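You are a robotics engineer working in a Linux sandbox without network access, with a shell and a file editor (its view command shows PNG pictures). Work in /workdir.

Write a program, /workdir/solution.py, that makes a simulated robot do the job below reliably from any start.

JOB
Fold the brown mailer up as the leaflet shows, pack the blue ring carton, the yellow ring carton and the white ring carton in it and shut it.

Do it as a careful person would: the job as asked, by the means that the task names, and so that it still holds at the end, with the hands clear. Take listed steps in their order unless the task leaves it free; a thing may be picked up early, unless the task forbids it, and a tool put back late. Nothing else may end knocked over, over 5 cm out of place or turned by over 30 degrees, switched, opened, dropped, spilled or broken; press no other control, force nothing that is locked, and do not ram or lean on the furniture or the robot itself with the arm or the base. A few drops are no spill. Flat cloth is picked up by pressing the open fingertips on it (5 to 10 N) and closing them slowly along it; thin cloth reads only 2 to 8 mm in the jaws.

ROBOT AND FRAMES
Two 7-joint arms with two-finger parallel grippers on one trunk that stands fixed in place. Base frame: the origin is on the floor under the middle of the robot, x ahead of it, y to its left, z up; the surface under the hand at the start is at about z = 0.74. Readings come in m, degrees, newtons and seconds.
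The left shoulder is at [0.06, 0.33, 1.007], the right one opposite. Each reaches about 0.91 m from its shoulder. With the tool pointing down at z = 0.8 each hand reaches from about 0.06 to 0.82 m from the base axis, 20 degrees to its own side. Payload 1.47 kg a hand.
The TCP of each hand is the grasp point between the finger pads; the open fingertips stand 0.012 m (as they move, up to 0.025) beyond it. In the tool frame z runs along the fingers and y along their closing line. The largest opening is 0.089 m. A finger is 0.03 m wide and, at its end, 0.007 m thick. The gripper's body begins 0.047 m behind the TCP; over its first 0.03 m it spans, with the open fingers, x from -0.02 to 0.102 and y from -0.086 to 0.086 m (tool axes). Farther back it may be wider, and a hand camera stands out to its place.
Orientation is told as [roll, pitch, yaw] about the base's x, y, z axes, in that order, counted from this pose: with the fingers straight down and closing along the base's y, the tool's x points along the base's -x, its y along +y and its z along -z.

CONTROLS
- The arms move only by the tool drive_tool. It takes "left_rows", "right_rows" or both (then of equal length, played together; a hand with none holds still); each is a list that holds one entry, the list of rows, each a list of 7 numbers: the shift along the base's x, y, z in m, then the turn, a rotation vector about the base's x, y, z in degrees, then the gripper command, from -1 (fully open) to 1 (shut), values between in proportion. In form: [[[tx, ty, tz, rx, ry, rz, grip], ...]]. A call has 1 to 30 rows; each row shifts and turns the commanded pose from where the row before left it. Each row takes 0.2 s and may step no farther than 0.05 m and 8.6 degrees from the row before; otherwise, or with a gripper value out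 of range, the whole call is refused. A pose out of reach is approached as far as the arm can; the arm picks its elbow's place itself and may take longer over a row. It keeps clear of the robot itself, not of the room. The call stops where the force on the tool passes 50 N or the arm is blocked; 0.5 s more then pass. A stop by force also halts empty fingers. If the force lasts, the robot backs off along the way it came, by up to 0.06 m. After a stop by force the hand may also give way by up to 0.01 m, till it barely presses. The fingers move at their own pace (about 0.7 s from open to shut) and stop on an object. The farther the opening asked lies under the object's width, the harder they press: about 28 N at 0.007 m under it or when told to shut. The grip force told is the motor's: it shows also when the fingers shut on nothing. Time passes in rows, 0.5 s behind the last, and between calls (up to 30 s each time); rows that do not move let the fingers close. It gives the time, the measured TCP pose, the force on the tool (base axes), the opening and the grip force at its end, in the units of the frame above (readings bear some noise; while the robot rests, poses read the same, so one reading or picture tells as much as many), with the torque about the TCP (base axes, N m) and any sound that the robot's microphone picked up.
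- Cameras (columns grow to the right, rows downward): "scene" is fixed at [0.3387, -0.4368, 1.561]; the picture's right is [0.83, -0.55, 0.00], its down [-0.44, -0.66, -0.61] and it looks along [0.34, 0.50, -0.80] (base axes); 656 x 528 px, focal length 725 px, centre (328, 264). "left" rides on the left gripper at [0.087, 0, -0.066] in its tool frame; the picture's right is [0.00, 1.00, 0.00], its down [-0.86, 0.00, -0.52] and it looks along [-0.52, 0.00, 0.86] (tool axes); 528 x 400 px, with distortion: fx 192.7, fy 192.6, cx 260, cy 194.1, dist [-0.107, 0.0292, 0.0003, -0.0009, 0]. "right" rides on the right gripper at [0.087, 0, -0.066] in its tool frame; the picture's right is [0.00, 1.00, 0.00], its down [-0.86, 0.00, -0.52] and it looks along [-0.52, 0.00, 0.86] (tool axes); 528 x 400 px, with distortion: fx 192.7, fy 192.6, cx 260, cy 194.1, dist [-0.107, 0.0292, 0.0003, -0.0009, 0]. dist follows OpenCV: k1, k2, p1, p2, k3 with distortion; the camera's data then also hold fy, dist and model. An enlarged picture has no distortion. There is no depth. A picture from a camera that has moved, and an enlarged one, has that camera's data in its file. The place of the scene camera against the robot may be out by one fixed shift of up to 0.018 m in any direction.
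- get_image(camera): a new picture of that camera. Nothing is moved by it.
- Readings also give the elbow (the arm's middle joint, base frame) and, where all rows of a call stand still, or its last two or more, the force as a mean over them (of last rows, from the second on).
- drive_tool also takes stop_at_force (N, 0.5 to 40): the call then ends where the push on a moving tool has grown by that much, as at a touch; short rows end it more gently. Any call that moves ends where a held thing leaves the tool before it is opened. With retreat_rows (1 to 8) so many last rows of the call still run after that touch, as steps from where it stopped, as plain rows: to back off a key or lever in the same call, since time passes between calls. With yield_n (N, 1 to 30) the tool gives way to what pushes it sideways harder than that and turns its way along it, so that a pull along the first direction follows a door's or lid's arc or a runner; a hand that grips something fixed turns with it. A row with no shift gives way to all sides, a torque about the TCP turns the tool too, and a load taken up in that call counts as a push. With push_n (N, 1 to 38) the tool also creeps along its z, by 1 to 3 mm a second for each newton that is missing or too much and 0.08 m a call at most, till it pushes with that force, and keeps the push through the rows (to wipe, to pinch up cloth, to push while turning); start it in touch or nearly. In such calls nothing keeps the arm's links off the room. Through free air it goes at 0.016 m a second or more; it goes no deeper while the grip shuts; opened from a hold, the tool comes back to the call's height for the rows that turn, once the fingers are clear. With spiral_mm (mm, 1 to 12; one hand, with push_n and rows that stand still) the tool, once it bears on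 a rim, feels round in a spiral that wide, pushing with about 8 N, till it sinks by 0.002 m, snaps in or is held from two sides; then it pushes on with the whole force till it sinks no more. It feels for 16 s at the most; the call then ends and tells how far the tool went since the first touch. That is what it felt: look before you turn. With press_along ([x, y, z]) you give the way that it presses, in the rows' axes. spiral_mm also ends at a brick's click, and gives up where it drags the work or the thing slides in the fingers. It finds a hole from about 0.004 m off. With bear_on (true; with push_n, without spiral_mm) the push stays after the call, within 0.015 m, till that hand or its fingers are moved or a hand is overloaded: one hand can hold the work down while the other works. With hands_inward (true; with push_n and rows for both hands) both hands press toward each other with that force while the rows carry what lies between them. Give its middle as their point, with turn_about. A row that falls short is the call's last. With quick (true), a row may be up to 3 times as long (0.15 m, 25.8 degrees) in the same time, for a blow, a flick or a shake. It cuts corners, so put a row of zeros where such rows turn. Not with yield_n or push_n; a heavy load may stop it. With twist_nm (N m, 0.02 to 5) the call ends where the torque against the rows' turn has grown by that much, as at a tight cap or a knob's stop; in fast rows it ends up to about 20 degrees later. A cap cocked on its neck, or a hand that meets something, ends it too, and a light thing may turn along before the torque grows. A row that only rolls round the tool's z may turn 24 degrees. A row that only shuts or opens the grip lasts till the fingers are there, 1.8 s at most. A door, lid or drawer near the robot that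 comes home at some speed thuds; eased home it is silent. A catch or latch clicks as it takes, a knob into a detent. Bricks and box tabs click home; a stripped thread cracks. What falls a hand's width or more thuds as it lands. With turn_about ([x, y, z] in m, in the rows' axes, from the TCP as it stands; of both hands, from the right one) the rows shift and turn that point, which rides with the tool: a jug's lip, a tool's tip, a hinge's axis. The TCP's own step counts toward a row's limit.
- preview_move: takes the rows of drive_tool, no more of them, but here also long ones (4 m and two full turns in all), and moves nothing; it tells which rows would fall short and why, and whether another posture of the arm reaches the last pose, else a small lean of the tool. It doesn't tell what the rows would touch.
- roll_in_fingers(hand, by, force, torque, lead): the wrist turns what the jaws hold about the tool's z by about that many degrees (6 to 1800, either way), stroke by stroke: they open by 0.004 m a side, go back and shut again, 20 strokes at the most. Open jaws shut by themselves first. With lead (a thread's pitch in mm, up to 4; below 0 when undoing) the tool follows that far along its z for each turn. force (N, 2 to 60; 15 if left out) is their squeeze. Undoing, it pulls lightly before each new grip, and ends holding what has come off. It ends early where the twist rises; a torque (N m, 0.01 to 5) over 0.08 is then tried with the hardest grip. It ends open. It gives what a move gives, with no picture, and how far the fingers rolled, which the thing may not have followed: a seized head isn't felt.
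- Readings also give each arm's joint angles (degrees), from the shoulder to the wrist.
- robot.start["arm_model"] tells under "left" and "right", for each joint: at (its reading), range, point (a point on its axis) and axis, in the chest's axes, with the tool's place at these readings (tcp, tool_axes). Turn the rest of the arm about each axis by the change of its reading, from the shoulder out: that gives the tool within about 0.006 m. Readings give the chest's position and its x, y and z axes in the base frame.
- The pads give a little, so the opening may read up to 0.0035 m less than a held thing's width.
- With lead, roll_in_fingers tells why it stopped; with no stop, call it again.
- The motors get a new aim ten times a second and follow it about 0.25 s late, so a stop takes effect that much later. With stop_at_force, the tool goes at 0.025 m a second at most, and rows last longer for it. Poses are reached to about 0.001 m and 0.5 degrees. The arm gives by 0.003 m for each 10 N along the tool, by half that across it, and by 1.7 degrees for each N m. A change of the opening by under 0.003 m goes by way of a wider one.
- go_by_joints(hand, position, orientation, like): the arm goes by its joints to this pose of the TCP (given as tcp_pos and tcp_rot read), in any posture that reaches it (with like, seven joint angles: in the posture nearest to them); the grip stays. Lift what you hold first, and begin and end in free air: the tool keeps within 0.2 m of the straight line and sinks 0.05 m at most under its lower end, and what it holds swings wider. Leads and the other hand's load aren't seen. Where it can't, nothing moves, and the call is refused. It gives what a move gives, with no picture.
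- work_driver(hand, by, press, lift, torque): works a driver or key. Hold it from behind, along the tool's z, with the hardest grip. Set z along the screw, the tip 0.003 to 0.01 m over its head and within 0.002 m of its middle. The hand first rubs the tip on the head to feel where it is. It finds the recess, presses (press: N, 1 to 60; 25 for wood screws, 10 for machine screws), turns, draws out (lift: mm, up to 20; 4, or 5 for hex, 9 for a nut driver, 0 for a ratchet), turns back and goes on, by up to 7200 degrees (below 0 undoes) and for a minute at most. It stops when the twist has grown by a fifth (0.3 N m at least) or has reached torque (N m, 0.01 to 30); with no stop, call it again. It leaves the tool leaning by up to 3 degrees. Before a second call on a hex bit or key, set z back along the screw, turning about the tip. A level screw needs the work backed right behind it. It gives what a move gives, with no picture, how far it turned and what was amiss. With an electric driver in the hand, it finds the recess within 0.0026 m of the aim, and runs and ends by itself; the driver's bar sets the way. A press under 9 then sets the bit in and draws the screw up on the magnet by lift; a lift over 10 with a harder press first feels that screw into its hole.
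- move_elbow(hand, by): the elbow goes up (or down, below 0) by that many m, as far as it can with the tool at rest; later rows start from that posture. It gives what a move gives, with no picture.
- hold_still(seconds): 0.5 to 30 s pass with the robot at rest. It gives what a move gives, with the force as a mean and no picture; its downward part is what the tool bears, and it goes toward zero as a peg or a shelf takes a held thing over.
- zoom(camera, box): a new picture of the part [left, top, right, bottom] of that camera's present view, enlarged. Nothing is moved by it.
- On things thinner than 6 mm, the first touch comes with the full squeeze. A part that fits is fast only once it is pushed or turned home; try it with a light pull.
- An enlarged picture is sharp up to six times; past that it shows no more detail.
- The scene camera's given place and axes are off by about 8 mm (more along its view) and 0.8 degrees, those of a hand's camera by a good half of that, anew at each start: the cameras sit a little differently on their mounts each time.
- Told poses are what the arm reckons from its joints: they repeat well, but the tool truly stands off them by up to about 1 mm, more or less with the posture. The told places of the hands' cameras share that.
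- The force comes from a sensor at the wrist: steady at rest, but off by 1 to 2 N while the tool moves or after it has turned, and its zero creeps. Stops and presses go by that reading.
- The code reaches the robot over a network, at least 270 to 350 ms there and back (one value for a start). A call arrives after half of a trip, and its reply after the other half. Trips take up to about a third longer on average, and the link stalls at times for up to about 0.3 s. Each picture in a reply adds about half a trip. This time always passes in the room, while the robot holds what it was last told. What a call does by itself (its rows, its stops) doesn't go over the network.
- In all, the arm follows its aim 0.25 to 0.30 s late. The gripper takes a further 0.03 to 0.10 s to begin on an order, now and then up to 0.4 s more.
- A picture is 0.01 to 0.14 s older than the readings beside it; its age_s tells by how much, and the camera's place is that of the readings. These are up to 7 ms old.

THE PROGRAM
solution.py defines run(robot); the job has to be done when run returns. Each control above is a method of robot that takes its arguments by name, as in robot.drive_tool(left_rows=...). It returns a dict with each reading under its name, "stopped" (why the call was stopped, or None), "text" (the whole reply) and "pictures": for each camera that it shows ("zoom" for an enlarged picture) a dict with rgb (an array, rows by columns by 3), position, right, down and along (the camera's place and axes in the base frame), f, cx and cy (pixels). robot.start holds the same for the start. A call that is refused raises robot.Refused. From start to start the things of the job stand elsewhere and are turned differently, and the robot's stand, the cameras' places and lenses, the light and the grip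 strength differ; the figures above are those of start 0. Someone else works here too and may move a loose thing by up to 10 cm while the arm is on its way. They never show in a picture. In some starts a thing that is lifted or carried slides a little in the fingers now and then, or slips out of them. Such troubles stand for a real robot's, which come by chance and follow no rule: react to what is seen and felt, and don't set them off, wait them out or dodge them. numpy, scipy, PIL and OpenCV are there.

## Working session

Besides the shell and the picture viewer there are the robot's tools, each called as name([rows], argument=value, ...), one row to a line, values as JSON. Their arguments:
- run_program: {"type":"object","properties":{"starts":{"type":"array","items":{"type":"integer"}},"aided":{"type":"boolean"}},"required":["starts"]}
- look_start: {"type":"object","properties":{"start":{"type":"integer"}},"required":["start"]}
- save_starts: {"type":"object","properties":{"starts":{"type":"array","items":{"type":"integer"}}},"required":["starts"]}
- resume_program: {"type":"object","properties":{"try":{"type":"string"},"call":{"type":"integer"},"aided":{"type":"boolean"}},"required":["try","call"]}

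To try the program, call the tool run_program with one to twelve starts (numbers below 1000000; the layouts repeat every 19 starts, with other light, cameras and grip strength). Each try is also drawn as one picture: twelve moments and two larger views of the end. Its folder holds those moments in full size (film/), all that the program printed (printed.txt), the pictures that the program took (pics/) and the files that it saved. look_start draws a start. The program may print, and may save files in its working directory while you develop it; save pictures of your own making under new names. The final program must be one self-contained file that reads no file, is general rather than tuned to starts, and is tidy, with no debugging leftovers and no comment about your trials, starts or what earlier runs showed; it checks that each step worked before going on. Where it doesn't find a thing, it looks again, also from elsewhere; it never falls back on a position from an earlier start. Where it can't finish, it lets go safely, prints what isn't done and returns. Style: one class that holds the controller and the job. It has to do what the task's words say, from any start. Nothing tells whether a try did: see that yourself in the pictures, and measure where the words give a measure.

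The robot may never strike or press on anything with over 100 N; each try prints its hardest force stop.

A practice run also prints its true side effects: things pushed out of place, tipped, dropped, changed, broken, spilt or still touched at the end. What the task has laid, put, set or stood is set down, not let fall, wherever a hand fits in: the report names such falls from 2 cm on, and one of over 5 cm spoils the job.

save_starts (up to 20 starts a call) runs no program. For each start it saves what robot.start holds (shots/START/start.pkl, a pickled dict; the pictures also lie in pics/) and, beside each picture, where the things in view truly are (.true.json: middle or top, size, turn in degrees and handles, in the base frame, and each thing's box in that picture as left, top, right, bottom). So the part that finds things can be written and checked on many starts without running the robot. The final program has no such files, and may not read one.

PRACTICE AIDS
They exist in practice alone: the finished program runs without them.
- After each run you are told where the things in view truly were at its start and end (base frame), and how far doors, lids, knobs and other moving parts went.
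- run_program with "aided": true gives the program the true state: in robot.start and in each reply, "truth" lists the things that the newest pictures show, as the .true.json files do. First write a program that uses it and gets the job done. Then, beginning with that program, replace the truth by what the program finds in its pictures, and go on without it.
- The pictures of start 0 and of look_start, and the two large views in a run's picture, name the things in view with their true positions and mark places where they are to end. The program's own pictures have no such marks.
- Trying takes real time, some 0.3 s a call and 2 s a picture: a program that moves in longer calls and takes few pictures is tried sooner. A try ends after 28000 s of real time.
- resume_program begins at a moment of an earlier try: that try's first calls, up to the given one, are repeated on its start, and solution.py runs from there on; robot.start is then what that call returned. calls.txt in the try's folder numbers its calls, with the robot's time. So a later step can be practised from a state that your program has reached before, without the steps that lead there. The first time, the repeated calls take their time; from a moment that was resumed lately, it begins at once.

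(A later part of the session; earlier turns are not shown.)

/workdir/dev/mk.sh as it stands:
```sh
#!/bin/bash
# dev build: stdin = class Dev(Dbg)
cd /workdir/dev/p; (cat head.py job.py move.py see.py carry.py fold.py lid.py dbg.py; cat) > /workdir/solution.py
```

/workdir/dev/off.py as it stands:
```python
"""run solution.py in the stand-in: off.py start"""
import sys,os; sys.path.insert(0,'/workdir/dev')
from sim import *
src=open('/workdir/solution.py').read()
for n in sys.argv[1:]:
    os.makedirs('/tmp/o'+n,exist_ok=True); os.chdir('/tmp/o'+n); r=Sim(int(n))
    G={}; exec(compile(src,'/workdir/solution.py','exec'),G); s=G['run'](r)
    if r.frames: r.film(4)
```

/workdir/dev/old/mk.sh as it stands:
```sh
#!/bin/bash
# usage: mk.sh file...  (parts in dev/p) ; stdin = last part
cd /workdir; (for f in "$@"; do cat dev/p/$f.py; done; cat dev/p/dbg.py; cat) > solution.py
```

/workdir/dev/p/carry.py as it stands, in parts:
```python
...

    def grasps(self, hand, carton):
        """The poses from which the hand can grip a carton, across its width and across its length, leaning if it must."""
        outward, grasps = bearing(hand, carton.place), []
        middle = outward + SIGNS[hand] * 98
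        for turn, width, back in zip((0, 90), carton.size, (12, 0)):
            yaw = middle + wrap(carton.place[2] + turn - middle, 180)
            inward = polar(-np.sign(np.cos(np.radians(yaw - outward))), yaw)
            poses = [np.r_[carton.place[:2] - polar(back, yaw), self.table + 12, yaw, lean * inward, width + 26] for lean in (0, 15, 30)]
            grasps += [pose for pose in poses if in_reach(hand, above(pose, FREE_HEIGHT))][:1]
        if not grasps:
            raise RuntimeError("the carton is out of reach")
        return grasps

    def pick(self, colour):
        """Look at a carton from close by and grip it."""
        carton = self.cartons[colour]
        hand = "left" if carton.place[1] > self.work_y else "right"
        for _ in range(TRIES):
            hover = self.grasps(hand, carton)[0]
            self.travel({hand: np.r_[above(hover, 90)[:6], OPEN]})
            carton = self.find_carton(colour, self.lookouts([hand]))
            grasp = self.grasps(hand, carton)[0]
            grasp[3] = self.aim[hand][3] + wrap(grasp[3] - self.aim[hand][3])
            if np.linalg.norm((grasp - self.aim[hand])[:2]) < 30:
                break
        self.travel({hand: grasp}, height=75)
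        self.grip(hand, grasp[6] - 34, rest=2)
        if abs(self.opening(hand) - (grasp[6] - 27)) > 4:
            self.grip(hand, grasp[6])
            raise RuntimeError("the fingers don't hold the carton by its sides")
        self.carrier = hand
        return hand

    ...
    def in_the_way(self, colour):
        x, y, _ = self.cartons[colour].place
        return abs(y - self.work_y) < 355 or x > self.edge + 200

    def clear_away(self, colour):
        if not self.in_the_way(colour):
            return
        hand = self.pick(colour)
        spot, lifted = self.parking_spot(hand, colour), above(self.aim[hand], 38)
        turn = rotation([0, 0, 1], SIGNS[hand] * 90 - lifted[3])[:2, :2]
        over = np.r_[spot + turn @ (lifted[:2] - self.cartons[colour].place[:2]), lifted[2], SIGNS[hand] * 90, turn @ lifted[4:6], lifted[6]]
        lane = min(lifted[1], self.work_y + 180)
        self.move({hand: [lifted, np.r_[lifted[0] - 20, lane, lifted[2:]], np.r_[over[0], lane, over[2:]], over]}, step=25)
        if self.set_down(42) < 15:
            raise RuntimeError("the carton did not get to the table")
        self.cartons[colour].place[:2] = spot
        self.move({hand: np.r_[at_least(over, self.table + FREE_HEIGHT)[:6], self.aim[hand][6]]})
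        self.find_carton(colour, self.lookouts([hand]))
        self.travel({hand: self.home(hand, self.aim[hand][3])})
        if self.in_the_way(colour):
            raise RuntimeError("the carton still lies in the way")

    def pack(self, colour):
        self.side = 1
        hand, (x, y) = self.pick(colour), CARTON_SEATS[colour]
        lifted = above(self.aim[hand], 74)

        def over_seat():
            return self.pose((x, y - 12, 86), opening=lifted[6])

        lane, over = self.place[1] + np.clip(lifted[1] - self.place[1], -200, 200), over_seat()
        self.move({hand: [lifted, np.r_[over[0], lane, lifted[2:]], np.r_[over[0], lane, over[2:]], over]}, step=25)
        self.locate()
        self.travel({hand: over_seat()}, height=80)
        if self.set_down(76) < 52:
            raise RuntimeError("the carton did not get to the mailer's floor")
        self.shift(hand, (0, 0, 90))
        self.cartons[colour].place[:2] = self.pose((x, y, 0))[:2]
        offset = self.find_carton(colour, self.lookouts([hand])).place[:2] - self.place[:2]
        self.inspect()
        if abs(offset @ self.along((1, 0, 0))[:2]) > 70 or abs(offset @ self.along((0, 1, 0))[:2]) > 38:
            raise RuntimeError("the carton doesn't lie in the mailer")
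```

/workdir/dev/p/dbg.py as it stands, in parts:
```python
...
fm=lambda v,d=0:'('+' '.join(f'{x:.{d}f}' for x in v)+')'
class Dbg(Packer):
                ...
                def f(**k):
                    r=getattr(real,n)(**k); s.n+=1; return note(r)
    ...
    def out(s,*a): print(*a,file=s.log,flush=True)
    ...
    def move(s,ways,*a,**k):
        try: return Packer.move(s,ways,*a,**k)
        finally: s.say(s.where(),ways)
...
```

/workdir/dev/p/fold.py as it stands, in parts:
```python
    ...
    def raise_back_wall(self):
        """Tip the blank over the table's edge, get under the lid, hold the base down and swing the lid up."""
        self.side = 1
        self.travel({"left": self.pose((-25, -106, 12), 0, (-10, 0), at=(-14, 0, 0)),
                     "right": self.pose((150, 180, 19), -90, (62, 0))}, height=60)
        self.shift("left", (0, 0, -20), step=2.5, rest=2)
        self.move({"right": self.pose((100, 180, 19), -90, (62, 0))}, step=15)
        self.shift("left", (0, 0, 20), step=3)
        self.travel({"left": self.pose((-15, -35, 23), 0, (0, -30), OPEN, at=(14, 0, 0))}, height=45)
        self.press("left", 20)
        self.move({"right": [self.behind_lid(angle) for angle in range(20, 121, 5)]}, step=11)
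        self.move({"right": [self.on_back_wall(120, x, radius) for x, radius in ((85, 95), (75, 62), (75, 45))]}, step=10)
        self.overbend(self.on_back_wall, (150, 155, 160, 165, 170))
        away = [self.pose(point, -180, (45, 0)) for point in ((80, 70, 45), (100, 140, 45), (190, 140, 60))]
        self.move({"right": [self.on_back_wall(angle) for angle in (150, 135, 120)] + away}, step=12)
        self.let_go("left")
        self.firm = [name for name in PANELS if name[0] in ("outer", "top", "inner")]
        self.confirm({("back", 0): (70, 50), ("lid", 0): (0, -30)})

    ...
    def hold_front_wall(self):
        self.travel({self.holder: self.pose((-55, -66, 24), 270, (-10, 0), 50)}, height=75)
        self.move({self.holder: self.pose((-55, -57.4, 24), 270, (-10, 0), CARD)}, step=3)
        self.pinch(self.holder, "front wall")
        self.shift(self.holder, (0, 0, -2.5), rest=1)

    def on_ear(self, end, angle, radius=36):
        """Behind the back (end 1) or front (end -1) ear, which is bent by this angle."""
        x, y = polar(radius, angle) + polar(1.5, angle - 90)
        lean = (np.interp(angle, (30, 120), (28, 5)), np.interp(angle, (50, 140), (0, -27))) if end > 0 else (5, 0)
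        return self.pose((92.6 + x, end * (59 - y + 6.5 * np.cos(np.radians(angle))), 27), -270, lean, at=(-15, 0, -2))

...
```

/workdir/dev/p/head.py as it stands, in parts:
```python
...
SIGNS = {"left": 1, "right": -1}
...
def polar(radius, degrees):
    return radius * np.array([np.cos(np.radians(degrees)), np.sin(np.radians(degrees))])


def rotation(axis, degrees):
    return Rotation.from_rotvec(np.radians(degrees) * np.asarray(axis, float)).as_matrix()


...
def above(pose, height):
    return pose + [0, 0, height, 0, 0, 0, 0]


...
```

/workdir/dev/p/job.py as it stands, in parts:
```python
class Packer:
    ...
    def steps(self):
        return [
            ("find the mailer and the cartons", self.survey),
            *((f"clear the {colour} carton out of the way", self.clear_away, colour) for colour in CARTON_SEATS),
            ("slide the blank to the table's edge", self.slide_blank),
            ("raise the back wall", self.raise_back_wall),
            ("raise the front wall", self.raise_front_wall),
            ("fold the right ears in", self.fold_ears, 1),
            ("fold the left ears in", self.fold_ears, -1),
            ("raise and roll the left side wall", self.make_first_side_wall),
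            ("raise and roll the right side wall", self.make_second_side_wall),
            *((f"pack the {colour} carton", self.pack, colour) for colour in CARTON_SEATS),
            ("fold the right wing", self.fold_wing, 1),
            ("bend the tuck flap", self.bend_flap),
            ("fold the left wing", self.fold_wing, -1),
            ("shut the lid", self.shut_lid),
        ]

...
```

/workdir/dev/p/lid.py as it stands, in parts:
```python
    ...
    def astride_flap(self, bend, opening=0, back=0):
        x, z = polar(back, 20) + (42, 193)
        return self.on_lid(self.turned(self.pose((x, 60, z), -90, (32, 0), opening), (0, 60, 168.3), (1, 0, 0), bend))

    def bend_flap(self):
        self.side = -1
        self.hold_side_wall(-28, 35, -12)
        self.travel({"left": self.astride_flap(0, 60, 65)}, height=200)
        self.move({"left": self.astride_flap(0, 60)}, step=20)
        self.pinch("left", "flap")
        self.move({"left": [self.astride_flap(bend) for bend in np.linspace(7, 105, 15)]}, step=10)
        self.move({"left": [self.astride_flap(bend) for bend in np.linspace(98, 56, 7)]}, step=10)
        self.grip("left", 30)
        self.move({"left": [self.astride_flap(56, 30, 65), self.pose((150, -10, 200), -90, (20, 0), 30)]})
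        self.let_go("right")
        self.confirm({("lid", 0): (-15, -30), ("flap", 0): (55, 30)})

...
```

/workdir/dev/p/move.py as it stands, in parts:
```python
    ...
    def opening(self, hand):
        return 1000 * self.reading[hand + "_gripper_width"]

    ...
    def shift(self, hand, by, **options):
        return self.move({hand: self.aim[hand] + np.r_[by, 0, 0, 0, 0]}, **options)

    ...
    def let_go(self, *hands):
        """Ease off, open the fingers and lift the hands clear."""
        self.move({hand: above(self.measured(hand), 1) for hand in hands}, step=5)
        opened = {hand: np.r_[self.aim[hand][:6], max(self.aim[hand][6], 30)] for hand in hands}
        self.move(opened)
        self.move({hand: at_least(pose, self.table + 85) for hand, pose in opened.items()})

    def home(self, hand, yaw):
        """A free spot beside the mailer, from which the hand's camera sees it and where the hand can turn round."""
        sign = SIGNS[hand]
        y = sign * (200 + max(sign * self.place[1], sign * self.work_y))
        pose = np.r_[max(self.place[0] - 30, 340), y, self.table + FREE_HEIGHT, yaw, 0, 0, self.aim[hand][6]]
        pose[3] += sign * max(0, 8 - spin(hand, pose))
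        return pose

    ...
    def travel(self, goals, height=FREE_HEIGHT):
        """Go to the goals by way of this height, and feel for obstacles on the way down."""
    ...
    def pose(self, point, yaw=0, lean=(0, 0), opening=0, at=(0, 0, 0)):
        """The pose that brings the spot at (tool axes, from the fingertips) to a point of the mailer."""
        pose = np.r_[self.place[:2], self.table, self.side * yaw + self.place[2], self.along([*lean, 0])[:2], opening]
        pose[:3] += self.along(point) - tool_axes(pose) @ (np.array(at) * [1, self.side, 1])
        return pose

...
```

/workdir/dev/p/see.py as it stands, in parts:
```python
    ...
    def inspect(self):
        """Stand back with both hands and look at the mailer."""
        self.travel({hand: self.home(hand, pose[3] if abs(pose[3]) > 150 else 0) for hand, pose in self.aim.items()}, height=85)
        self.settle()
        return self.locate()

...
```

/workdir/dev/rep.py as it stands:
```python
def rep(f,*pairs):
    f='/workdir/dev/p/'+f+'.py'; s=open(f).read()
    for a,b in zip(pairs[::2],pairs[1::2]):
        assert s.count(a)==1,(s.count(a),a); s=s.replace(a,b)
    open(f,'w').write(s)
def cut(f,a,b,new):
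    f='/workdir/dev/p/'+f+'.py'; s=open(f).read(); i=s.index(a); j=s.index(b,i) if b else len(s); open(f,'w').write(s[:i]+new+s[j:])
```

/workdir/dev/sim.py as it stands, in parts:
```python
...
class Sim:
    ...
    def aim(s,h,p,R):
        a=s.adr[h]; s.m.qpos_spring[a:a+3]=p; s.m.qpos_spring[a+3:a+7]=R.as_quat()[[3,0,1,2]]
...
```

```bash
cd /workdir/dev; export OMP_NUM_THREADS=1 OPENBLAS_NUM_THREADS=1
python - <<'E'
from rep import *
rep('carry','''    def grasps(self, hand, carton):
        """The poses from which the hand can grip a carton, across its width and across its length, leaning if it must."""''',
'''    def grasp(self, hand, carton):
        """The pose that grips a carton: across its width, unless the camera would stand out behind it; leaning if it must."""''',
'        return grasps\n','        return min(grasps, key=lambda pose: abs(pose[3]) > 145)\n',
'hover = self.grasps(hand, carton)[0]','hover = self.grasp(hand, carton)','grasp = self.grasps(hand, carton)[0]','grasp = self.grasp(hand, carton)',
'''        if not self.in_the_way(colour):
            return
        hand = self.pick(colour)
''','''        if self.in_the_way(colour):
            self.park(self.pick(colour), colour)
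        if self.in_the_way(colour):
            raise RuntimeError("the carton still lies in the way")

    def park(self, hand, colour):
''',
'''        self.travel({hand: self.home(hand, self.aim[hand][3])})
        if self.in_the_way(colour):
            raise RuntimeError("the carton still lies in the way")
''','''        self.travel({hand: self.home(hand, self.aim[hand][3])})
''',
'''        turn = rotation([0, 0, 1], SIGNS[hand] * 90 - lifted[3])[:2, :2]
        over = np.r_[spot + turn @ (lifted[:2] - self.cartons[colour].place[:2]), lifted[2], SIGNS[hand] * 90, turn @ lifted[4:6], lifted[6]]
''','''        yaw = SIGNS[hand] * (35 if self.opening(hand) > 50 else 90)
        turn = rotation([0, 0, 1], yaw - lifted[3])[:2, :2]
        over = np.r_[spot + turn @ (lifted[:2] - self.cartons[colour].place[:2]), lifted[2], yaw, turn @ lifted[4:6], lifted[6]]
''',
'''        lifted = above(self.aim[hand], 74)
''','''        if self.opening(hand) > 50 or np.linalg.norm(self.aim[hand][4:6]) > 5:
            self.park(hand, colour)
            hand = self.pick(colour)
        lifted = above(self.aim[hand], 74)
''')
rep('lid',"-90, (32, 0), opening), (0, 60, 168.3)","-90, (self.lean, 0), opening), (0, 60, 168.3)")
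rep('job',"        self.side = 1\n","        self.side = 1\n        self.lean = 25\n")
E
cat > m_early.py <<'E'
class Dev(Dbg):
    CHEAT=True
    def steps(s): return Dbg.steps(s)[:5]+[('air',s.air,l) for l in (12,22,32)]
    def air(s,lean):
        s.side=-1; s.lean=lean
        if lean==12: s.inspect()
        def go(tag,f):
            try: f()
            except RuntimeError as e: s.out('AIRFAIL',lean,tag,str(e)[:60],[v for k,v in s.reading.items() if 'reach' in k])
            s.out('AIR',lean,tag,fm(s.reading['left_joint angles']),f"t{s.reading['time_s']:.0f}")
        go('up',lambda:s.travel({'left':s.astride_flap(0,60,65)},height=200))
        go('on',lambda:s.move({'left':s.astride_flap(0,60)}))
        way=[s.astride_flap(b,60) for b in np.linspace(0,105,16)]
        if not s.fake: s.out('PRE',{k:v for k,v in s.real.preview_move(left_rows=[list(map(row_between,way,way[1:]))]).items() if k!='text'})
        go('bent',lambda:s.move({'left':way[1:]},step=10))
        go('back',lambda:s.move({'left':way[14:7:-1]+[s.astride_flap(56,60,65),s.pose((150,-10,200),-90,(20,0),60)]}))
E
./mk.sh < m_early.py; (python off.py 1 15 > /tmp/a.txt 2>&1 &) ; python off.py 8 13 > /tmp/b.txt 2>&1; sleep 5; cat /tmp/a.txt /tmp/b.txt; for n in 1 15 8 13; do echo "-- $n"; grep -E 'REACH|NEAR|TROUBLE|EXC|END|AIR.*bent' /tmp/o$n/log.txt | sed -E 's/ t[0-9]+ .*!/ !/' | cut -c1-220; done
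```

```text
The mailer is packed and shut.
The mailer is packed and shut.
The mailer is packed and shut.
The mailer is packed and shut.
-- 1
10 pick+12:travel !NEAR-flask/leftpouter=-22 flask/leftpouter=0
AIR 12 bent (-18 -92 125 175 33 -26 2) t103
AIR 22 bent (96 52 -32 168 45 -93 -47) t114
49 <lambda>+0:travel !WIDE right=458 REACH left[6, 7]=36
50 <lambda>+0 !REACH left[6, 7]=28 WIDE right=458
51 <lambda>+0 !REACH left[6, 7]=81 WIDE right=458 REACH left[7]=5 REACH left[1, 6]=26 REACH left[6]=45
AIR 32 bent (174 -35 -139 172 -2 -95 -111) t125
52 <lambda>+0 !REACH left[1, 6]=26 WIDE right=458
52 END t129 L(-150 -10 200)f(0 0 0)w59.9 R(200 23 155)f(0 0 0) 
-- 15
AIR 12 bent (105 94 -72 142 20 -51 -8) t133
57 <lambda>+0 !REACH left[2, 5]=23
AIR 22 bent (124 118 -79 134 175 35 -146) t144
58 <lambda>+0 !REACH left[2, 5]=4
61 <lambda>+0 !REACH left[5, 7]=37
AIR 32 bent (115 92 -82 141 175 59 -175) t155
62 <lambda>+0 !REACH left[5, 7]=15
62 END t159 L(-150 -10 200)f(0 0 0)w59.9 R(200 -28 155)f(0 0 0) 
-- 8
12 pick+12:travel !NEAR-flask/leftmouter=-20 flask/leftmouter=0
22 pick+12:travel !NEAR-flask/leftbox=-16 flask/leftbox=0
23 pick+13:grip !NEAR-flask/leftbox=-15 flask/leftbox=0
24 park+6 !NEAR-flask/leftbox=-19 flask/leftbox=0
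65 <lambda>+0:travel !REACH left[]=17
66 <lambda>+0 !REACH left[]=20
67 <lambda>+0 !REACH left[4]=221 ARMGAP-=38 REACH left[4, 5]=224 LOW left=11
AIR 12 bent (54 108 75 -3 -175 87 22) t172
68 <lambda>+0 !REACH left[4]=224 ARMGAP-=23
69 <lambda>+0:travel !REACH left[4]=106 REACH left[]=1
AIR 22 bent (-1 24 29 133 -175 63 77) t183
73 <lambda>+0:travel !REACH left[6]=86
74 <lambda>+0 !REACH left[6]=89 REACH left[]=92
75 <lambda>+0 !REACH left[]=71 REACH left[4]=155 LOW left=99
AIR 32 bent (14 115 131 -3 -170 -66 -53) t194
76 <lambda>+0 !REACH left[4, 5]=155 REACH left[4, 5, 6]=37 REACH left[5, 6]=36
76 END t198 L(-150 -10 200)f(0 0 0)w59.9 R(200 -32 155)f(0 0 0) 
-- 13
AIR 12 bent (68 20 -29 138 -149 62 87) t110
46 <lambda>+0:travel !REACH left[5]=5 REACH left[]=35 REACH left[6]=64
47 <lambda>+0 !REACH left[6]=64 REACH left[]=69
48 <lambda>+0 !REACH left[]=47
AIR 22 bent (91 79 -64 138 19 -71 -26) t121
50 <lambda>+0:travel !REACH left[6]=52
51 <lambda>+0 !REACH left[]=52 REACH left[6]=52
52 <lambda>+0 !REACH left[6]=41 REACH left[]=17
AIR 32 bent (70 62 -50 133 5 -87 -46) t132
53 END t136 L(-150 -10 200)f(0 0 0)w59.9 R(200 -29 155)f(0 0 0) 
```

```bash
cd /workdir/dev; export OMP_NUM_THREADS=1 OPENBLAS_NUM_THREADS=1
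python - <<'E'
from rep import *
rep('lid',"-90, (self.lean, 0), opening), (0, 60, 168.3)","-270, (self.lean, 0), opening), (0, 60, 168.3)","x, z = polar(back, 20) + (42, 193)","x, z = polar(back, 30) + (48, 193)",
"self.pose((150, -10, 200), -90, (20, 0), 30)","self.pose((150, -10, 200), -270, (30, 0), 30)")
E
sed -i 's/(12,22,32)/(45,55)/; s/lean==12/lean==45/; s/-90,(20,0)/-270,(30,0)/' m_early.py
./mk.sh < m_early.py; (python off.py 1 9 > /tmp/a.txt 2>&1 &) ; python off.py 8 7 > /tmp/b.txt 2>&1; sleep 5; cat /tmp/a.txt /tmp/b.txt; for n in 1 9 8 7; do echo "-- $n"; grep -E 'REACH|TROUBLE|EXC|AIR.*(on|bent)' /tmp/o$n/log.txt | sed -E 's/ t[0-9]+ .*!/ !/' | cut -c1-220; done
```

```text
The mailer is packed and shut.
The mailer is packed and shut.
The mailer is packed and shut.
The mailer is packed and shut.
-- 1
AIR 45 on (30 -2 -20 132 51 68 79) t102
AIR 45 bent (23 -11 -1 178 156 77 -84) t106
AIR 55 on (18 -1 -12 136 61 71 69) t113
AIR 55 bent (18 -6 -9 174 133 80 -80) t117
-- 9
AIR 45 on (15 25 -4 97 52 74 85) t165
AIR 45 bent (20 12 0 149 153 71 -80) t169
AIR 55 on (9 25 -0 102 61 74 77) t176
AIR 55 bent (10 15 3 145 135 73 -75) t180
-- 8
AIR 45 on (4 45 7 66 43 80 95) t171
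AIR 45 bent (1 24 15 129 146 62 -79) t175
AIR 55 on (-4 45 15 73 48 75 89) t182
AIR 55 bent (-12 29 24 125 128 61 -74) t186
-- 7
AIR 45 on (-0 33 2 84 45 82 83) t110
AIR 45 bent (-3 16 6 143 135 72 -75) t114
AIR 55 on (-7 34 7 88 52 81 78) t121
AIR 55 bent (-13 20 11 137 119 74 -70) t125
```

```bash
cd /workdir/dev; export OMP_NUM_THREADS=1 OPENBLAS_NUM_THREADS=1
python - <<'E'
from rep import *
rep('lid',"(self.lean, 0)","(52, 0)")
rep('job',"        self.lean = 25\n","",'''            ("fold the right ears in"''','''            ("push the mailer to a handy distance", self.push_away),
            ("fold the right ears in"''')
rep('fold','''    def on_ear(self''','''    def push_away(self):
        distance = 465 - self.place[0]
        if distance > 30:
            self.hold_front_wall()
            self.shift(self.holder, (0, 0, 2.5))
            self.shift(self.holder, (distance, 0, 0), step=8)
            self.place[0] += distance
            self.let_go(self.holder)
            self.inspect()

    def on_ear(self''')
E
printf 'class Dev(Dbg):\n    CHEAT=True\n' > m_cheat.py; ./mk.sh < m_cheat.py; (python off.py 1 > /tmp/a.txt 2>&1 &) ; python off.py 9 > /tmp/b.txt 2>&1; sleep 8; cat /tmp/a.txt /tmp/b.txt; for n in 1 9; do echo "-- $n"; grep -E 'REACH|TROUBLE|EXC|FOLDS|bend_flap|push_away' /tmp/o$n/log.txt | cut -c1-200; done
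```

```text
The mailer is packed and shut.
The mailer is packed and shut.
-- 1
87 push_away+4:shift t203 L(-55 -57 24)f(0 0 1)w2.9 M(0 0 2)0/0 
88 push_away+5:shift t208 L(-54 88 24)f(0 0 0)w2.9 M(0 145 2)0/0 
89 push_away+7:let_go t209 L(-55 -57 25)f(0 0 0)w2.9 M(0 0 2)0/1 
90 push_away+7:let_go t210 L(-55 -58 25)f(0 0 0)w29.8 M(0 7 2)-1/0 F=75 
91 push_away+7:let_go t211 L(-55 -58 85)f(0 0 0)w30.0 
92 push_away+8:inspect t213 L(-201 -29 155)f(0 0 0)w30.0 R(200 -31 155)f(0 0 0) 
134 lift_side_wall+4:travel t303 L(-264 -3 70)f(0 0 0)w59.9 M(-1 0 2)0/0  !REACH left[7]=2 NEAR-flask/leftpouter=-16 flask/leftpouter=0
289 bend_flap+3:travel t654 L(-199 -34 155)f(0 0 0)w30.0 
291 bend_flap+3:travel t662 L(-104 109 218)f(0 0 0)w59.9 M(0 0 2)-0/0 
292 bend_flap+4 t663 L(-48 100 187)f(0 0 0)w59.9 M(0 0 2)-0/0 
293 bend_flap+5:pinch t665 L(-48 100 187)f(0 0 0)w2.9 lid=-12 
294 bend_flap+6 t668 L(-48 68 165)f(0 -1 2)w2.9 M(0 1 2)-0/0 lid=-10 tuck=103 
295 bend_flap+7 t671 L(-48 77 183)f(0 0 0)w2.9 M(0 0 2)-0/0 tuck=55 
296 bend_flap+8:grip t672 L(-48 77 183)f(0 0 0)w29.8 lid=-15 
297 bend_flap+9 t674 L(-150 -10 200)f(0 0 0)w30.0 Rw=94 
298 bend_flap+10:let_go t675 R(92 -28 33)f(0 0 -1)w9.6 
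299 bend_flap+10:let_go t677 R(92 -28 34)f(0 0 0)w29.9 M(0 0 2)-0/0 
300 bend_flap+10:let_go t678 R(92 -28 85)f(0 0 0)w30.0 
FOLDS {'F': 85, 'B': 91, 'lid': 91, 'tuck': 88, 'Lfe': 90, 'Lbe': 90, 'Lo': 90, 'Lt': 90, 'Li': 90, 'Lw': 93, 'Rfe': 90, 'Rbe': 90, 'Ro': 90, 'Rt': 90, 'Ri': 90, 'Rw': 92}
-- 9
286 bend_flap+3:travel t669 L(-200 -28 155)f(0 0 0)w30.0 
288 bend_flap+3:travel t676 L(-104 109 218)f(0 0 0)w59.9 M(0 0 2)-0/0 
289 bend_flap+4 t678 L(-48 100 187)f(0 0 0)w59.9 M(0 0 2)-0/0 
290 bend_flap+5:pinch t679 L(-48 100 187)f(0 0 0)w2.9 M(0 0 2)-0/0 lid=-12 
291 bend_flap+6 t683 L(-48 68 165)f(0 -1 2)w2.9 M(0 1 2)-0/0 lid=-10 tuck=103 
292 bend_flap+7 t685 L(-48 77 183)f(0 0 0)w2.9 M(0 0 2)-0/0 tuck=55 
293 bend_flap+8:grip t686 L(-48 77 183)f(0 0 0)w29.8 lid=-15 
294 bend_flap+9 t689 L(-150 -10 200)f(0 0 0)w30.0 Rw=94 
295 bend_flap+10:let_go t690 R(92 -28 33)f(0 0 -1)w9.6 
296 bend_flap+10:let_go t691 R(92 -28 34)f(0 0 0)w29.9 M(0 0 2)-0/0 
297 bend_flap+10:let_go t692 R(92 -28 85)f(0 0 0)w30.0 
FOLDS {'F': 85, 'B': 91, 'lid': 91, 'tuck': 88, 'Lfe': 90, 'Lbe': 90, 'Lo': 90, 'Lt': 90, 'Li': 90, 'Lw': 93, 'Rfe': 90, 'Rbe': 90, 'Ro': 90, 'Rt': 90, 'Ri': 90, 'Rw': 92}
```

run_program(starts=[1,4,6,7,8,9,10,11,13,14,15,16], aided=true)

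```text
start 1: the program ran to its end; ended at 255 s after 133 calls; force stops 0; side effects: none; picture: runs/035_start1/film.png
truly, at the start (base frame, m): brown mailer middle [0.365, 0.043, 0.741], turned -102.0 degrees; blue ring carton middle [0.539, 0.316, 0.754], turned 100.0 degrees; brown mailer inside top [0.369, 0.042, 0.743], turned -102.0 degrees; yellow ring carton middle [0.363, 0.286, 0.754], turned -63.0 degrees; white ring carton middle [0.405, -0.338, 0.754], turned -94.0 degrees; brown mailer right back ear middle [0.424, -0.089, 0.741], turned to 0.0 degrees (shut 90.0, open 0.0); brown mailer right lid wing middle [0.51, -0.094, 0.741], turned to 0.0 degrees (shut 90.0, open 0.0); brown mailer back wall middle [0.449, 0.026, 0.741], turned to -0.0 degrees (shut 90.0, open 0.0); brown mailer right outer wall middle [0.34, -0.078, 0.741], turned to -0.0 degrees (shut 90.0, open 0.0); brown mailer lid middle [0.53, 0.009, 0.741], turned to -0.0 degrees (shut 90.0, open 0.0); brown mailer right wall top middle [0.334, -0.109, 0.741], turned to 0.0 degrees (shut 90.0, open 0.0); brown mailer right inner wall middle [0.328, -0.138, 0.741], turned to 0.0 degrees (shut 90.0, open 0.0); brown mailer left inner wall middle [0.402, 0.224, 0.741], turned to 0.0 degrees (shut 90.0, open 0.0); brown mailer left wall top middle [0.396, 0.194, 0.741], turned to 0.0 degrees (shut 90.0, open 0.0); brown mailer tuck flap middle [0.608, -0.007, 0.741], turned to -0.0 degrees (shut 90.0, open 0.0); brown mailer left outer wall middle [0.39, 0.164, 0.741], turned to -0.0 degrees (shut 90.0, open 0.0)
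truly, at the end (base frame, m): brown mailer middle [0.316, 0.038, 0.741], turned -90.0 degrees; blue ring carton middle [0.298, 0.416, 0.754], turned -180.0 degrees; brown mailer inside top [0.32, 0.038, 0.743], turned -90.0 degrees; yellow ring carton middle [0.298, 0.506, 0.754], turned 0.0 degrees; white ring carton middle [0.405, -0.338, 0.754], turned -94.0 degrees; brown mailer back wall middle [0.378, 0.038, 0.769], turned to 80.7 degrees (shut 90.0, open 0.0); brown mailer lid middle [0.407, 0.038, 0.846], turned to -15.9 degrees (shut 90.0, open 0.0); brown mailer left lid wing middle [0.408, 0.142, 0.848], turned to 0.0 degrees (shut 90.0, open 0.0); brown mailer left back ear middle [0.386, 0.154, 0.766], turned to -17.9 degrees (shut 90.0, open 0.0); brown mailer left outer wall middle [0.317, 0.162, 0.742], turned to 0.0 degrees (shut 90.0, open 0.0); brown mailer right front ear middle [0.232, -0.079, 0.742], turned to 0.0 degrees (shut 90.0, open 0.0); brown mailer left wall top middle [0.317, 0.192, 0.742], turned to 0.0 degrees (shut 90.0, open 0.0); brown mailer front wall middle [0.232, 0.038, 0.742], turned to 1.3 degrees (shut 90.0, open 0.0); brown mailer left front ear middle [0.233, 0.156, 0.743], turned to 1.2 degrees (shut 90.0, open 0.0); brown mailer tuck flap middle [0.441, 0.038, 0.919], turned to -0.0 degrees (shut 90.0, open 0.0); brown mailer left inner wall middle [0.317, 0.223, 0.742], turned to 0.0 degrees (shut 90.0, open 0.0)
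truly, parts that move: brown mailer right back ear turns from 90 (shut) to 0 (open) degrees: 0 at the start, -34.9 to 0 on the way, -17.1 at the end; brown mailer right lid wing turns from 90 (shut) to 0 (open) degrees: 0 at the start, 0 to 15 on the way, 9.1 at the end; brown mailer back wall turns from 90 (shut) to 0 (open) degrees: -0 at the start, -0.4 to 149.2 on the way, 80.7 at the end; brown mailer right outer wall turns from 90 (shut) to 0 (open) degrees: -0 at the start, -0 to 0.1 on the way, 0 at the end; brown mailer lid turns from 90 (shut) to 0 (open) degrees: -0 at the start, -41.9 to 7.2 on the way, -15.9 at the end; brown mailer right wall top turns from 90 (shut) to 0 (open) degrees: 0 at the start, 0 to 0 on the way, 0 at the end; brown mailer right inner wall turns from 90 (shut) to 0 (open) degrees: 0 at the start, 0 to 0 on the way, -0 at the end; brown mailer left inner wall turns from 90 (shut) to 0 (open) degrees: 0 at the start, 0 to 0 on the way, 0 at the end
Could not raise the front wall: right hand out of reach, approached as far as the arm can
Could not raise the front wall: right hand out of reach, approached as far as the arm can
Could not raise the front wall: right hand out of reach, approached as far as the arm can
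Could not raise the front wall: right hand out of reach, approached as far as the arm can
Not done: raise the front wall; push the mailer to a handy distance; fold the right ears in; fold the left ears in; raise and roll the left side wall; raise and roll the right side wall; pack the blue carton; pack the yellow carton; pack the white carton; fold the right wing; bend the tuck flap; fold the left wing; shut the lid

start 4: the program ran to its end; ended at 548 s after 252 calls; force stops 0; side effects: none; picture: runs/035_start4/film.png
truly, at the start (base frame, m): brown mailer middle [0.602, -0.201, 0.741], turned 16.0 degrees; blue ring carton middle [0.499, 0.282, 0.754], turned 166.0 degrees; brown mailer inside top [0.601, -0.197, 0.743], turned 16.0 degrees; yellow ring carton middle [0.707, 0.187, 0.754], turned 62.0 degrees; white ring carton middle [0.514, -0.432, 0.754], turned 150.0 degrees; brown mailer left inner wall middle [0.425, -0.253, 0.741], turned to 0.0 degrees (shut 90.0, open 0.0); brown mailer left wall top middle [0.454, -0.245, 0.741], turned to 0.0 degrees (shut 90.0, open 0.0); brown mailer left front ear middle [0.513, -0.315, 0.741], turned to -0.0 degrees (shut 90.0, open 0.0); brown mailer left outer wall middle [0.483, -0.236, 0.741], turned to -0.0 degrees (shut 90.0, open 0.0); brown mailer left back ear middle [0.465, -0.154, 0.741], turned to 0.0 degrees (shut 90.0, open 0.0); brown mailer front wall middle [0.626, -0.282, 0.741], turned to 0.0 degrees (shut 90.0, open 0.0); brown mailer back wall middle [0.578, -0.119, 0.741], turned to -0.0 degrees (shut 90.0, open 0.0); brown mailer tuck flap middle [0.532, 0.037, 0.741], turned to -0.0 degrees (shut 90.0, open 0.0); brown mailer left lid wing middle [0.454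, -0.068, 0.741], turned to 0.0 degrees (shut 90.0, open 0.0); brown mailer lid middle [0.554, -0.039, 0.741], turned to -0.0 degrees (shut 90.0, open 0.0); brown mailer right front ear middle [0.738, -0.248, 0.741], turned to -0.0 degrees (shut 90.0, open 0.0)
truly, at the end (base frame, m): brown mailer middle [0.487, 0.002, 0.741], turned -87.0 degrees; blue ring carton middle [0.449, 0.379, 0.754], turned -180.0 degrees; brown mailer inside top [0.491, 0.002, 0.743], turned -87.0 degrees; yellow ring carton middle [0.447, 0.47, 0.754], turned 35.0 degrees; white ring carton middle [0.514, -0.432, 0.754], turned 150.0 degrees; brown mailer left wall top middle [0.482, 0.095, 0.797], turned to 87.0 degrees (shut 90.0, open 0.0); brown mailer left lid wing middle [0.557, 0.111, 0.851], turned to 0.0 degrees (shut 90.0, open 0.0); brown mailer left outer wall middle [0.482, 0.098, 0.769], turned to 89.5 degrees (shut 90.0, open 0.0); brown mailer lid middle [0.562, 0.006, 0.85], turned to -14.6 degrees (shut 90.0, open 0.0); brown mailer right inner wall middle [0.496, -0.182, 0.742], turned to -0.0 degrees (shut 90.0, open 0.0); brown mailer front wall middle [0.429, -0.001, 0.769], turned to 88.2 degrees (shut 90.0, open 0.0); brown mailer back wall middle [0.545, 0.005, 0.769], turned to 88.1 degrees (shut 90.0, open 0.0); brown mailer right wall top middle [0.495, -0.152, 0.742], turned to 0.1 degrees (shut 90.0, open 0.0); brown mailer tuck flap middle [0.585, 0.007, 0.927], turned to 0.0 degrees (shut 90.0, open 0.0); brown mailer right outer wall middle [0.493, -0.121, 0.742], turned to 0.2 degrees (shut 90.0, open 0.0); brown mailer right lid wing middle [0.565, -0.098, 0.852], turned to 8.3 degrees (shut 90.0, open 0.0)
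truly, parts that move: brown mailer left inner wall turns from 90 (shut) to 0 (open) degrees: 0 at the start, 0 to 108 on the way, 92.3 at the end; brown mailer left wall top turns from 90 (shut) to 0 (open) degrees: 0 at the start, 0 to 90.8 on the way, 87 at the end; brown mailer left front ear turns from 90 (shut) to 0 (open) degrees: -0 at the start, -3.4 to 163.5 on the way, 89.5 at the end; brown mailer left outer wall turns from 90 (shut) to 0 (open) degrees: -0 at the start, -0 to 90.4 on the way, 89.5 at the end; brown mailer left back ear turns from 90 (shut) to 0 (open) degrees: 0 at the start, -8.8 to 154.3 on the way, 89.5 at the end; brown mailer front wall turns from 90 (shut) to 0 (open) degrees: 0 at the start, -2.9 to 136.7 on the way, 88.2 at the end; brown mailer back wall turns from 90 (shut) to 0 (open) degrees: -0 at the start, -0.2 to 144.8 on the way, 88.1 at the end; brown mailer tuck flap turns from 90 (shut) to 0 (open) degrees: -0 at the start, -0 to -0 on the way, 0 at the end
Could not raise and roll the right side wall: something is in the way of the hand
Could not raise and roll the right side wall: something is in the way of the hand
Could not raise and roll the right side wall: something is in the way of the hand
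Could not raise and roll the right side wall: something is in the way of the hand
Not done: raise and roll the right side wall; pack the blue carton; pack the yellow carton; pack the white carton; fold the right wing; bend the tuck flap; fold the left wing; shut the lid

start 6: the program ran to its end; ended at 597 s after 288 calls; force stops 0; side effects: none; picture: runs/035_start6/film.png
truly, at the start (base frame, m): brown mailer middle [0.59, 0.048, 0.741], turned 55.0 degrees; blue ring carton middle [0.7, 0.361, 0.754], turned -112.0 degrees; brown mailer inside top [0.586, 0.05, 0.743], turned 55.0 degrees; yellow ring carton middle [0.53, 0.318, 0.754], turned 27.0 degrees; white ring carton middle [0.583, -0.233, 0.754], turned -174.0 degrees; brown mailer left inner wall middle [0.485, -0.104, 0.741], turned to 0.0 degrees (shut 90.0, open 0.0); brown mailer left wall top middle [0.502, -0.079, 0.741], turned to 0.0 degrees (shut 90.0, open 0.0); brown mailer left outer wall middle [0.52, -0.054, 0.741], turned to -0.0 degrees (shut 90.0, open 0.0); brown mailer left back ear middle [0.454, -0.002, 0.741], turned to 0.0 degrees (shut 90.0, open 0.0); brown mailer left front ear middle [0.592, -0.097, 0.741], turned to -0.0 degrees (shut 90.0, open 0.0); brown mailer left lid wing middle [0.391, 0.058, 0.741], turned to 0.0 degrees (shut 90.0, open 0.0); brown mailer back wall middle [0.52, 0.096, 0.741], turned to -0.0 degrees (shut 90.0, open 0.0); brown mailer tuck flap middle [0.385, 0.189, 0.741], turned to -0.0 degrees (shut 90.0, open 0.0); brown mailer front wall middle [0.659, 0.0, 0.741], turned to 0.0 degrees (shut 90.0, open 0.0); brown mailer lid middle [0.451, 0.143, 0.741], turned to -0.0 degrees (shut 90.0, open 0.0); brown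 mailer right lid wing middle [0.509, 0.23, 0.741], turned to 0.0 degrees (shut 90.0, open 0.0)
truly, at the end (base frame, m): brown mailer middle [0.53, 0.08, 0.741], turned -89.0 degrees; blue ring carton middle [0.499, 0.463, 0.754], turned -145.0 degrees; brown mailer inside top [0.534, 0.08, 0.743], turned -89.0 degrees; yellow ring carton middle [0.499, 0.557, 0.754], turned 1.0 degrees; white ring carton middle [0.499, -0.298, 0.754], turned 180.0 degrees; brown mailer left wall top middle [0.529, 0.173, 0.797], turned to 87.7 degrees (shut 90.0, open 0.0); brown mailer left lid wing middle [0.604, 0.186, 0.852], turned to 0.0 degrees (shut 90.0, open 0.0); brown mailer left outer wall middle [0.529, 0.176, 0.769], turned to 89.5 degrees (shut 90.0, open 0.0); brown mailer lid middle [0.605, 0.081, 0.85], turned to -12.9 degrees (shut 90.0, open 0.0); brown mailer right inner wall middle [0.533, -0.105, 0.742], turned to 0.0 degrees (shut 90.0, open 0.0); brown mailer front wall middle [0.473, 0.079, 0.769], turned to 91.0 degrees (shut 90.0, open 0.0); brown mailer back wall middle [0.589, 0.081, 0.769], turned to 87.7 degrees (shut 90.0, open 0.0); brown mailer right wall top middle [0.533, -0.074, 0.742], turned to 0.1 degrees (shut 90.0, open 0.0); brown mailer tuck flap middle [0.626, 0.081, 0.927], turned to 0.0 degrees (shut 90.0, open 0.0); brown mailer right outer wall middle [0.532, -0.044, 0.742], turned to 0.1 degrees (shut 90.0, open 0.0); brown mailer right lid wing middle [0.604, -0.023, 0.852], turned to 8.6 degrees (shut 90.0, open 0.0)
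truly, parts that move: brown mailer left inner wall turns from 90 (shut) to 0 (open) degrees: 0 at the start, 0 to 107 on the way, 91.5 at the end; brown mailer left wall top turns from 90 (shut) to 0 (open) degrees: 0 at the start, 0 to 92.3 on the way, 87.7 at the end; brown mailer left outer wall turns from 90 (shut) to 0 (open) degrees: -0 at the start, -0 to 90.4 on the way, 89.5 at the end; brown mailer left back ear turns from 90 (shut) to 0 (open) degrees: 0 at the start, -6.5 to 156.8 on the way, 89.5 at the end; brown mailer left front ear turns from 90 (shut) to 0 (open) degrees: -0 at the start, -2.5 to 163.9 on the way, 89.6 at the end; brown mailer left lid wing turns from 90 (shut) to 0 (open) degrees: 0 at the start, 0 to 0 on the way, 0 at the end; brown mailer back wall turns from 90 (shut) to 0 (open) degrees: -0 at the start, -0.4 to 143.6 on the way, 87.7 at the end; brown mailer tuck flap turns from 90 (shut) to 0 (open) degrees: -0 at the start, -0 to -0 on the way, 0 at the end
Could not raise and roll the right side wall: something is in the way of the hand
Could not raise and roll the right side wall: something is in the way of the hand
Could not raise and roll the right side wall: something is in the way of the hand
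Could not raise and roll the right side wall: something is in the way of the hand
Not done: raise and roll the right side wall; pack the blue carton; pack the yellow carton; pack the white carton; fold the right wing; bend the tuck flap; fold the left wing; shut the lid

start 7: the program ran to its end; ended at 884 s after 405 calls; force stops 0; side effects: none; picture: runs/035_start7/film.png
truly, at the start (base frame, m): brown mailer middle [0.566, 0.217, 0.741], turned -121.0 degrees; blue ring carton middle [0.553, 0.499, 0.754], turned -3.0 degrees; brown mailer inside top [0.569, 0.215, 0.743], turned -121.0 degrees; yellow ring carton middle [0.759, 0.316, 0.754], turned 150.0 degrees; white ring carton middle [0.695, -0.135, 0.754], turned 137.0 degrees; brown mailer right inner wall middle [0.47, 0.059, 0.741], turned to 0.0 degrees (shut 90.0, open 0.0); brown mailer right wall top middle [0.486, 0.085, 0.741], turned to 0.0 degrees (shut 90.0, open 0.0); brown mailer right outer wall middle [0.502, 0.112, 0.741], turned to -0.0 degrees (shut 90.0, open 0.0); brown mailer right back ear middle [0.576, 0.073, 0.741], turned to 0.0 degrees (shut 90.0, open 0.0); brown mailer right front ear middle [0.433, 0.16, 0.741], turned to -0.0 degrees (shut 90.0, open 0.0); brown mailer left front ear middle [0.555, 0.361, 0.741], turned to -0.0 degrees (shut 90.0, open 0.0); brown mailer right lid wing middle [0.657, 0.04, 0.741], turned to 0.0 degrees (shut 90.0, open 0.0); steel flask middle [0.665, 0.605, 0.807], turned -90.0 degrees; brown mailer front wall middle [0.493, 0.261, 0.741], turned to 0.0 degrees (shut 90.0, open 0.0); brown mailer left wall top middle [0.645, 0.35, 0.741], turned to 0.0 degrees (shut 90.0, open 0.0); brown mailer left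 outer wall middle [0.629, 0.323, 0.741], turned to -0.0 degrees (shut 90.0, open 0.0)
truly, at the end (base frame, m): brown mailer right wall top middle [0.546, -0.008, 0.797], turned to 86.8 degrees (shut 90.0, open 0.0); brown mailer left wall top middle [0.545, 0.177, 0.797], turned to 87.4 degrees (shut 90.0, open 0.0); brown mailer right outer wall middle [0.546, -0.012, 0.769], turned to 89.5 degrees (shut 90.0, open 0.0); brown mailer right lid wing middle [0.545, 0.0, 0.774], turned to 89.3 degrees (shut 90.0, open 0.0); brown mailer right inner wall middle [0.546, -0.005, 0.77], turned to 92.4 degrees (shut 90.0, open 0.0); brown mailer left outer wall middle [0.545, 0.18, 0.769], turned to 89.5 degrees (shut 90.0, open 0.0); brown mailer left lid wing middle [0.545, 0.169, 0.774], turned to 89.1 degrees (shut 90.0, open 0.0); brown mailer left inner wall middle [0.545, 0.173, 0.77], turned to 91.8 degrees (shut 90.0, open 0.0); brown mailer lid middle [0.546, 0.084, 0.794], turned to 91.0 degrees (shut 90.0, open 0.0); brown mailer front wall middle [0.487, 0.084, 0.769], turned to 88.1 degrees (shut 90.0, open 0.0); brown mailer tuck flap middle [0.49, 0.084, 0.768], turned to 88.6 degrees (shut 90.0, open 0.0); brown mailer back wall middle [0.602, 0.084, 0.769], turned to 91.4 degrees (shut 90.0, open 0.0); steel flask middle [0.665, 0.605, 0.807], turned -90.0 degrees
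truly, parts that move: brown mailer right inner wall turns from 90 (shut) to 0 (open) degrees: 0 at the start, 0 to 106.1 on the way, 92.4 at the end; brown mailer right wall top turns from 90 (shut) to 0 (open) degrees: 0 at the start, 0 to 88.9 on the way, 86.8 at the end; brown mailer right outer wall turns from 90 (shut) to 0 (open) degrees: -0 at the start, -0 to 90.4 on the way, 89.5 at the end; brown mailer right back ear turns from 90 (shut) to 0 (open) degrees: 0 at the start, -23.2 to 156.4 on the way, 89.5 at the end; brown mailer right front ear turns from 90 (shut) to 0 (open) degrees: -0 at the start, -1.7 to 163.4 on the way, 89.5 at the end; brown mailer left front ear turns from 90 (shut) to 0 (open) degrees: -0 at the start, -1.8 to 164.8 on the way, 89.5 at the end; brown mailer right lid wing turns from 90 (shut) to 0 (open) degrees: 0 at the start, 0 to 172 on the way, 89.3 at the end; brown mailer front wall turns from 90 (shut) to 0 (open) degrees: 0 at the start, -3.1 to 135.6 on the way, 88.1 at the end
Could not raise and roll the right side wall: something is in the way of the hand
The mailer is packed and shut.

start 8: the program ran to its end; ended at 1032 s after 494 calls; force stops 0; side effects: none; picture: runs/035_start8/film.png
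truly, at the start (base frame, m): brown mailer middle [0.675, -0.036, 0.741], turned 52.0 degrees; blue ring carton middle [0.593, 0.309, 0.754], turned 45.0 degrees; brown mailer inside top [0.672, -0.033, 0.743], turned 52.0 degrees; yellow ring carton middle [0.771, 0.264, 0.754], turned 45.0 degrees; white ring carton middle [0.58, -0.287, 0.754], turned 145.0 degrees; brown mailer left back ear middle [0.536, -0.076, 0.741], turned to 0.0 degrees (shut 90.0, open 0.0); brown mailer left lid wing middle [0.477, -0.012, 0.741], turned to 0.0 degrees (shut 90.0, open 0.0); brown mailer left inner wall middle [0.56, -0.181, 0.741], turned to 0.0 degrees (shut 90.0, open 0.0); brown mailer left wall top middle [0.579, -0.157, 0.741], turned to 0.0 degrees (shut 90.0, open 0.0); brown mailer left outer wall middle [0.598, -0.133, 0.741], turned to -0.0 degrees (shut 90.0, open 0.0); brown mailer tuck flap middle [0.48, 0.118, 0.741], turned to -0.0 degrees (shut 90.0, open 0.0); brown mailer back wall middle [0.608, 0.017, 0.741], turned to -0.0 degrees (shut 90.0, open 0.0); brown mailer lid middle [0.543, 0.069, 0.741], turned to -0.0 degrees (shut 90.0, open 0.0); brown mailer right lid wing middle [0.607, 0.152, 0.741], turned to 0.0 degrees (shut 90.0, open 0.0); brown mailer left front ear middle [0.667, -0.18, 0.741], turned to -0.0 degrees (shut 90.0, open 0.0); brown mailer right back ear middle [0.682, 0.108, 0.741], turned to 0.0 degrees (shut 90.0, open 0.0)
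truly, at the end (base frame, m): brown mailer middle [0.606, 0.01, 0.741], turned -85.0 degrees; blue ring carton middle [0.62, 0.058, 0.757], turned -85.0 degrees; brown mailer inside top [0.61, 0.011, 0.743], turned -85.0 degrees; yellow ring carton middle [0.629, -0.033, 0.757], turned -85.0 degrees; white ring carton middle [0.588, 0.007, 0.757], turned -85.0 degrees; brown mailer tuck flap middle [0.686, 0.017, 0.923], turned to 52.0 degrees (shut 90.0, open 0.0); brown mailer right lid wing middle [0.672, -0.069, 0.857], turned to 88.6 degrees (shut 90.0, open 0.0); brown mailer lid middle [0.683, 0.017, 0.85], turned to -13.7 degrees (shut 90.0, open 0.0); brown mailer left lid wing middle [0.657, 0.1, 0.857], turned to 88.8 degrees (shut 90.0, open 0.0); brown mailer right back ear middle [0.648, -0.079, 0.769], turned to 89.5 degrees (shut 90.0, open 0.0); brown mailer right wall top middle [0.615, -0.082, 0.797], turned to 87.3 degrees (shut 90.0, open 0.0); brown mailer right outer wall middle [0.615, -0.085, 0.769], turned to 89.5 degrees (shut 90.0, open 0.0); brown mailer right inner wall middle [0.614, -0.078, 0.77], turned to 91.9 degrees (shut 90.0, open 0.0); brown mailer right front ear middle [0.581, -0.085, 0.769], turned to 89.5 degrees (shut 90.0, open 0.0); brown mailer back wall middle [0.665, 0.016, 0.769], turned to 86.7 degrees (shut 90.0, open 0.0); brown mailer left wall top middle [0.598, 0.103, 0.797], turned to 86.7 degrees (shut 90.0, open 0.0)
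truly, parts that move: brown mailer left back ear turns from 90 (shut) to 0 (open) degrees: 0 at the start, -18.4 to 157.3 on the way, 89.5 at the end; brown mailer left lid wing turns from 90 (shut) to 0 (open) degrees: 0 at the start, -1 to 169.4 on the way, 88.8 at the end; brown mailer left inner wall turns from 90 (shut) to 0 (open) degrees: 0 at the start, 0 to 108.7 on the way, 92.6 at the end; brown mailer left wall top turns from 90 (shut) to 0 (open) degrees: 0 at the start, 0 to 88.6 on the way, 86.7 at the end; brown mailer left outer wall turns from 90 (shut) to 0 (open) degrees: -0 at the start, -0 to 90.4 on the way, 89.5 at the end; brown mailer tuck flap turns from 90 (shut) to 0 (open) degrees: -0 at the start, -0 to 103.6 on the way, 52 at the end; brown mailer back wall turns from 90 (shut) to 0 (open) degrees: -0 at the start, -0.3 to 143.5 on the way, 86.7 at the end; brown mailer lid turns from 90 (shut) to 0 (open) degrees: -0 at the start, -32.6 to 7.3 on the way, -13.7 at the end
Could not clear the white carton out of the way: the fingers don't hold the carton by its sides
Could not raise and roll the right side wall: something is in the way of the hand
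Could not raise and roll the right side wall: something is in the way of the hand
Could not raise and roll the right side wall: something is in the way of the hand
Could not shut the lid: left hand out of reach, approached as far as the arm can
Could not shut the lid: left hand out of reach, approached as far as the arm can
Could not shut the lid: right hand out of reach, approached as far as the arm can
Could not shut the lid: left hand out of reach, approached as far as the arm can
Not done: shut the lid

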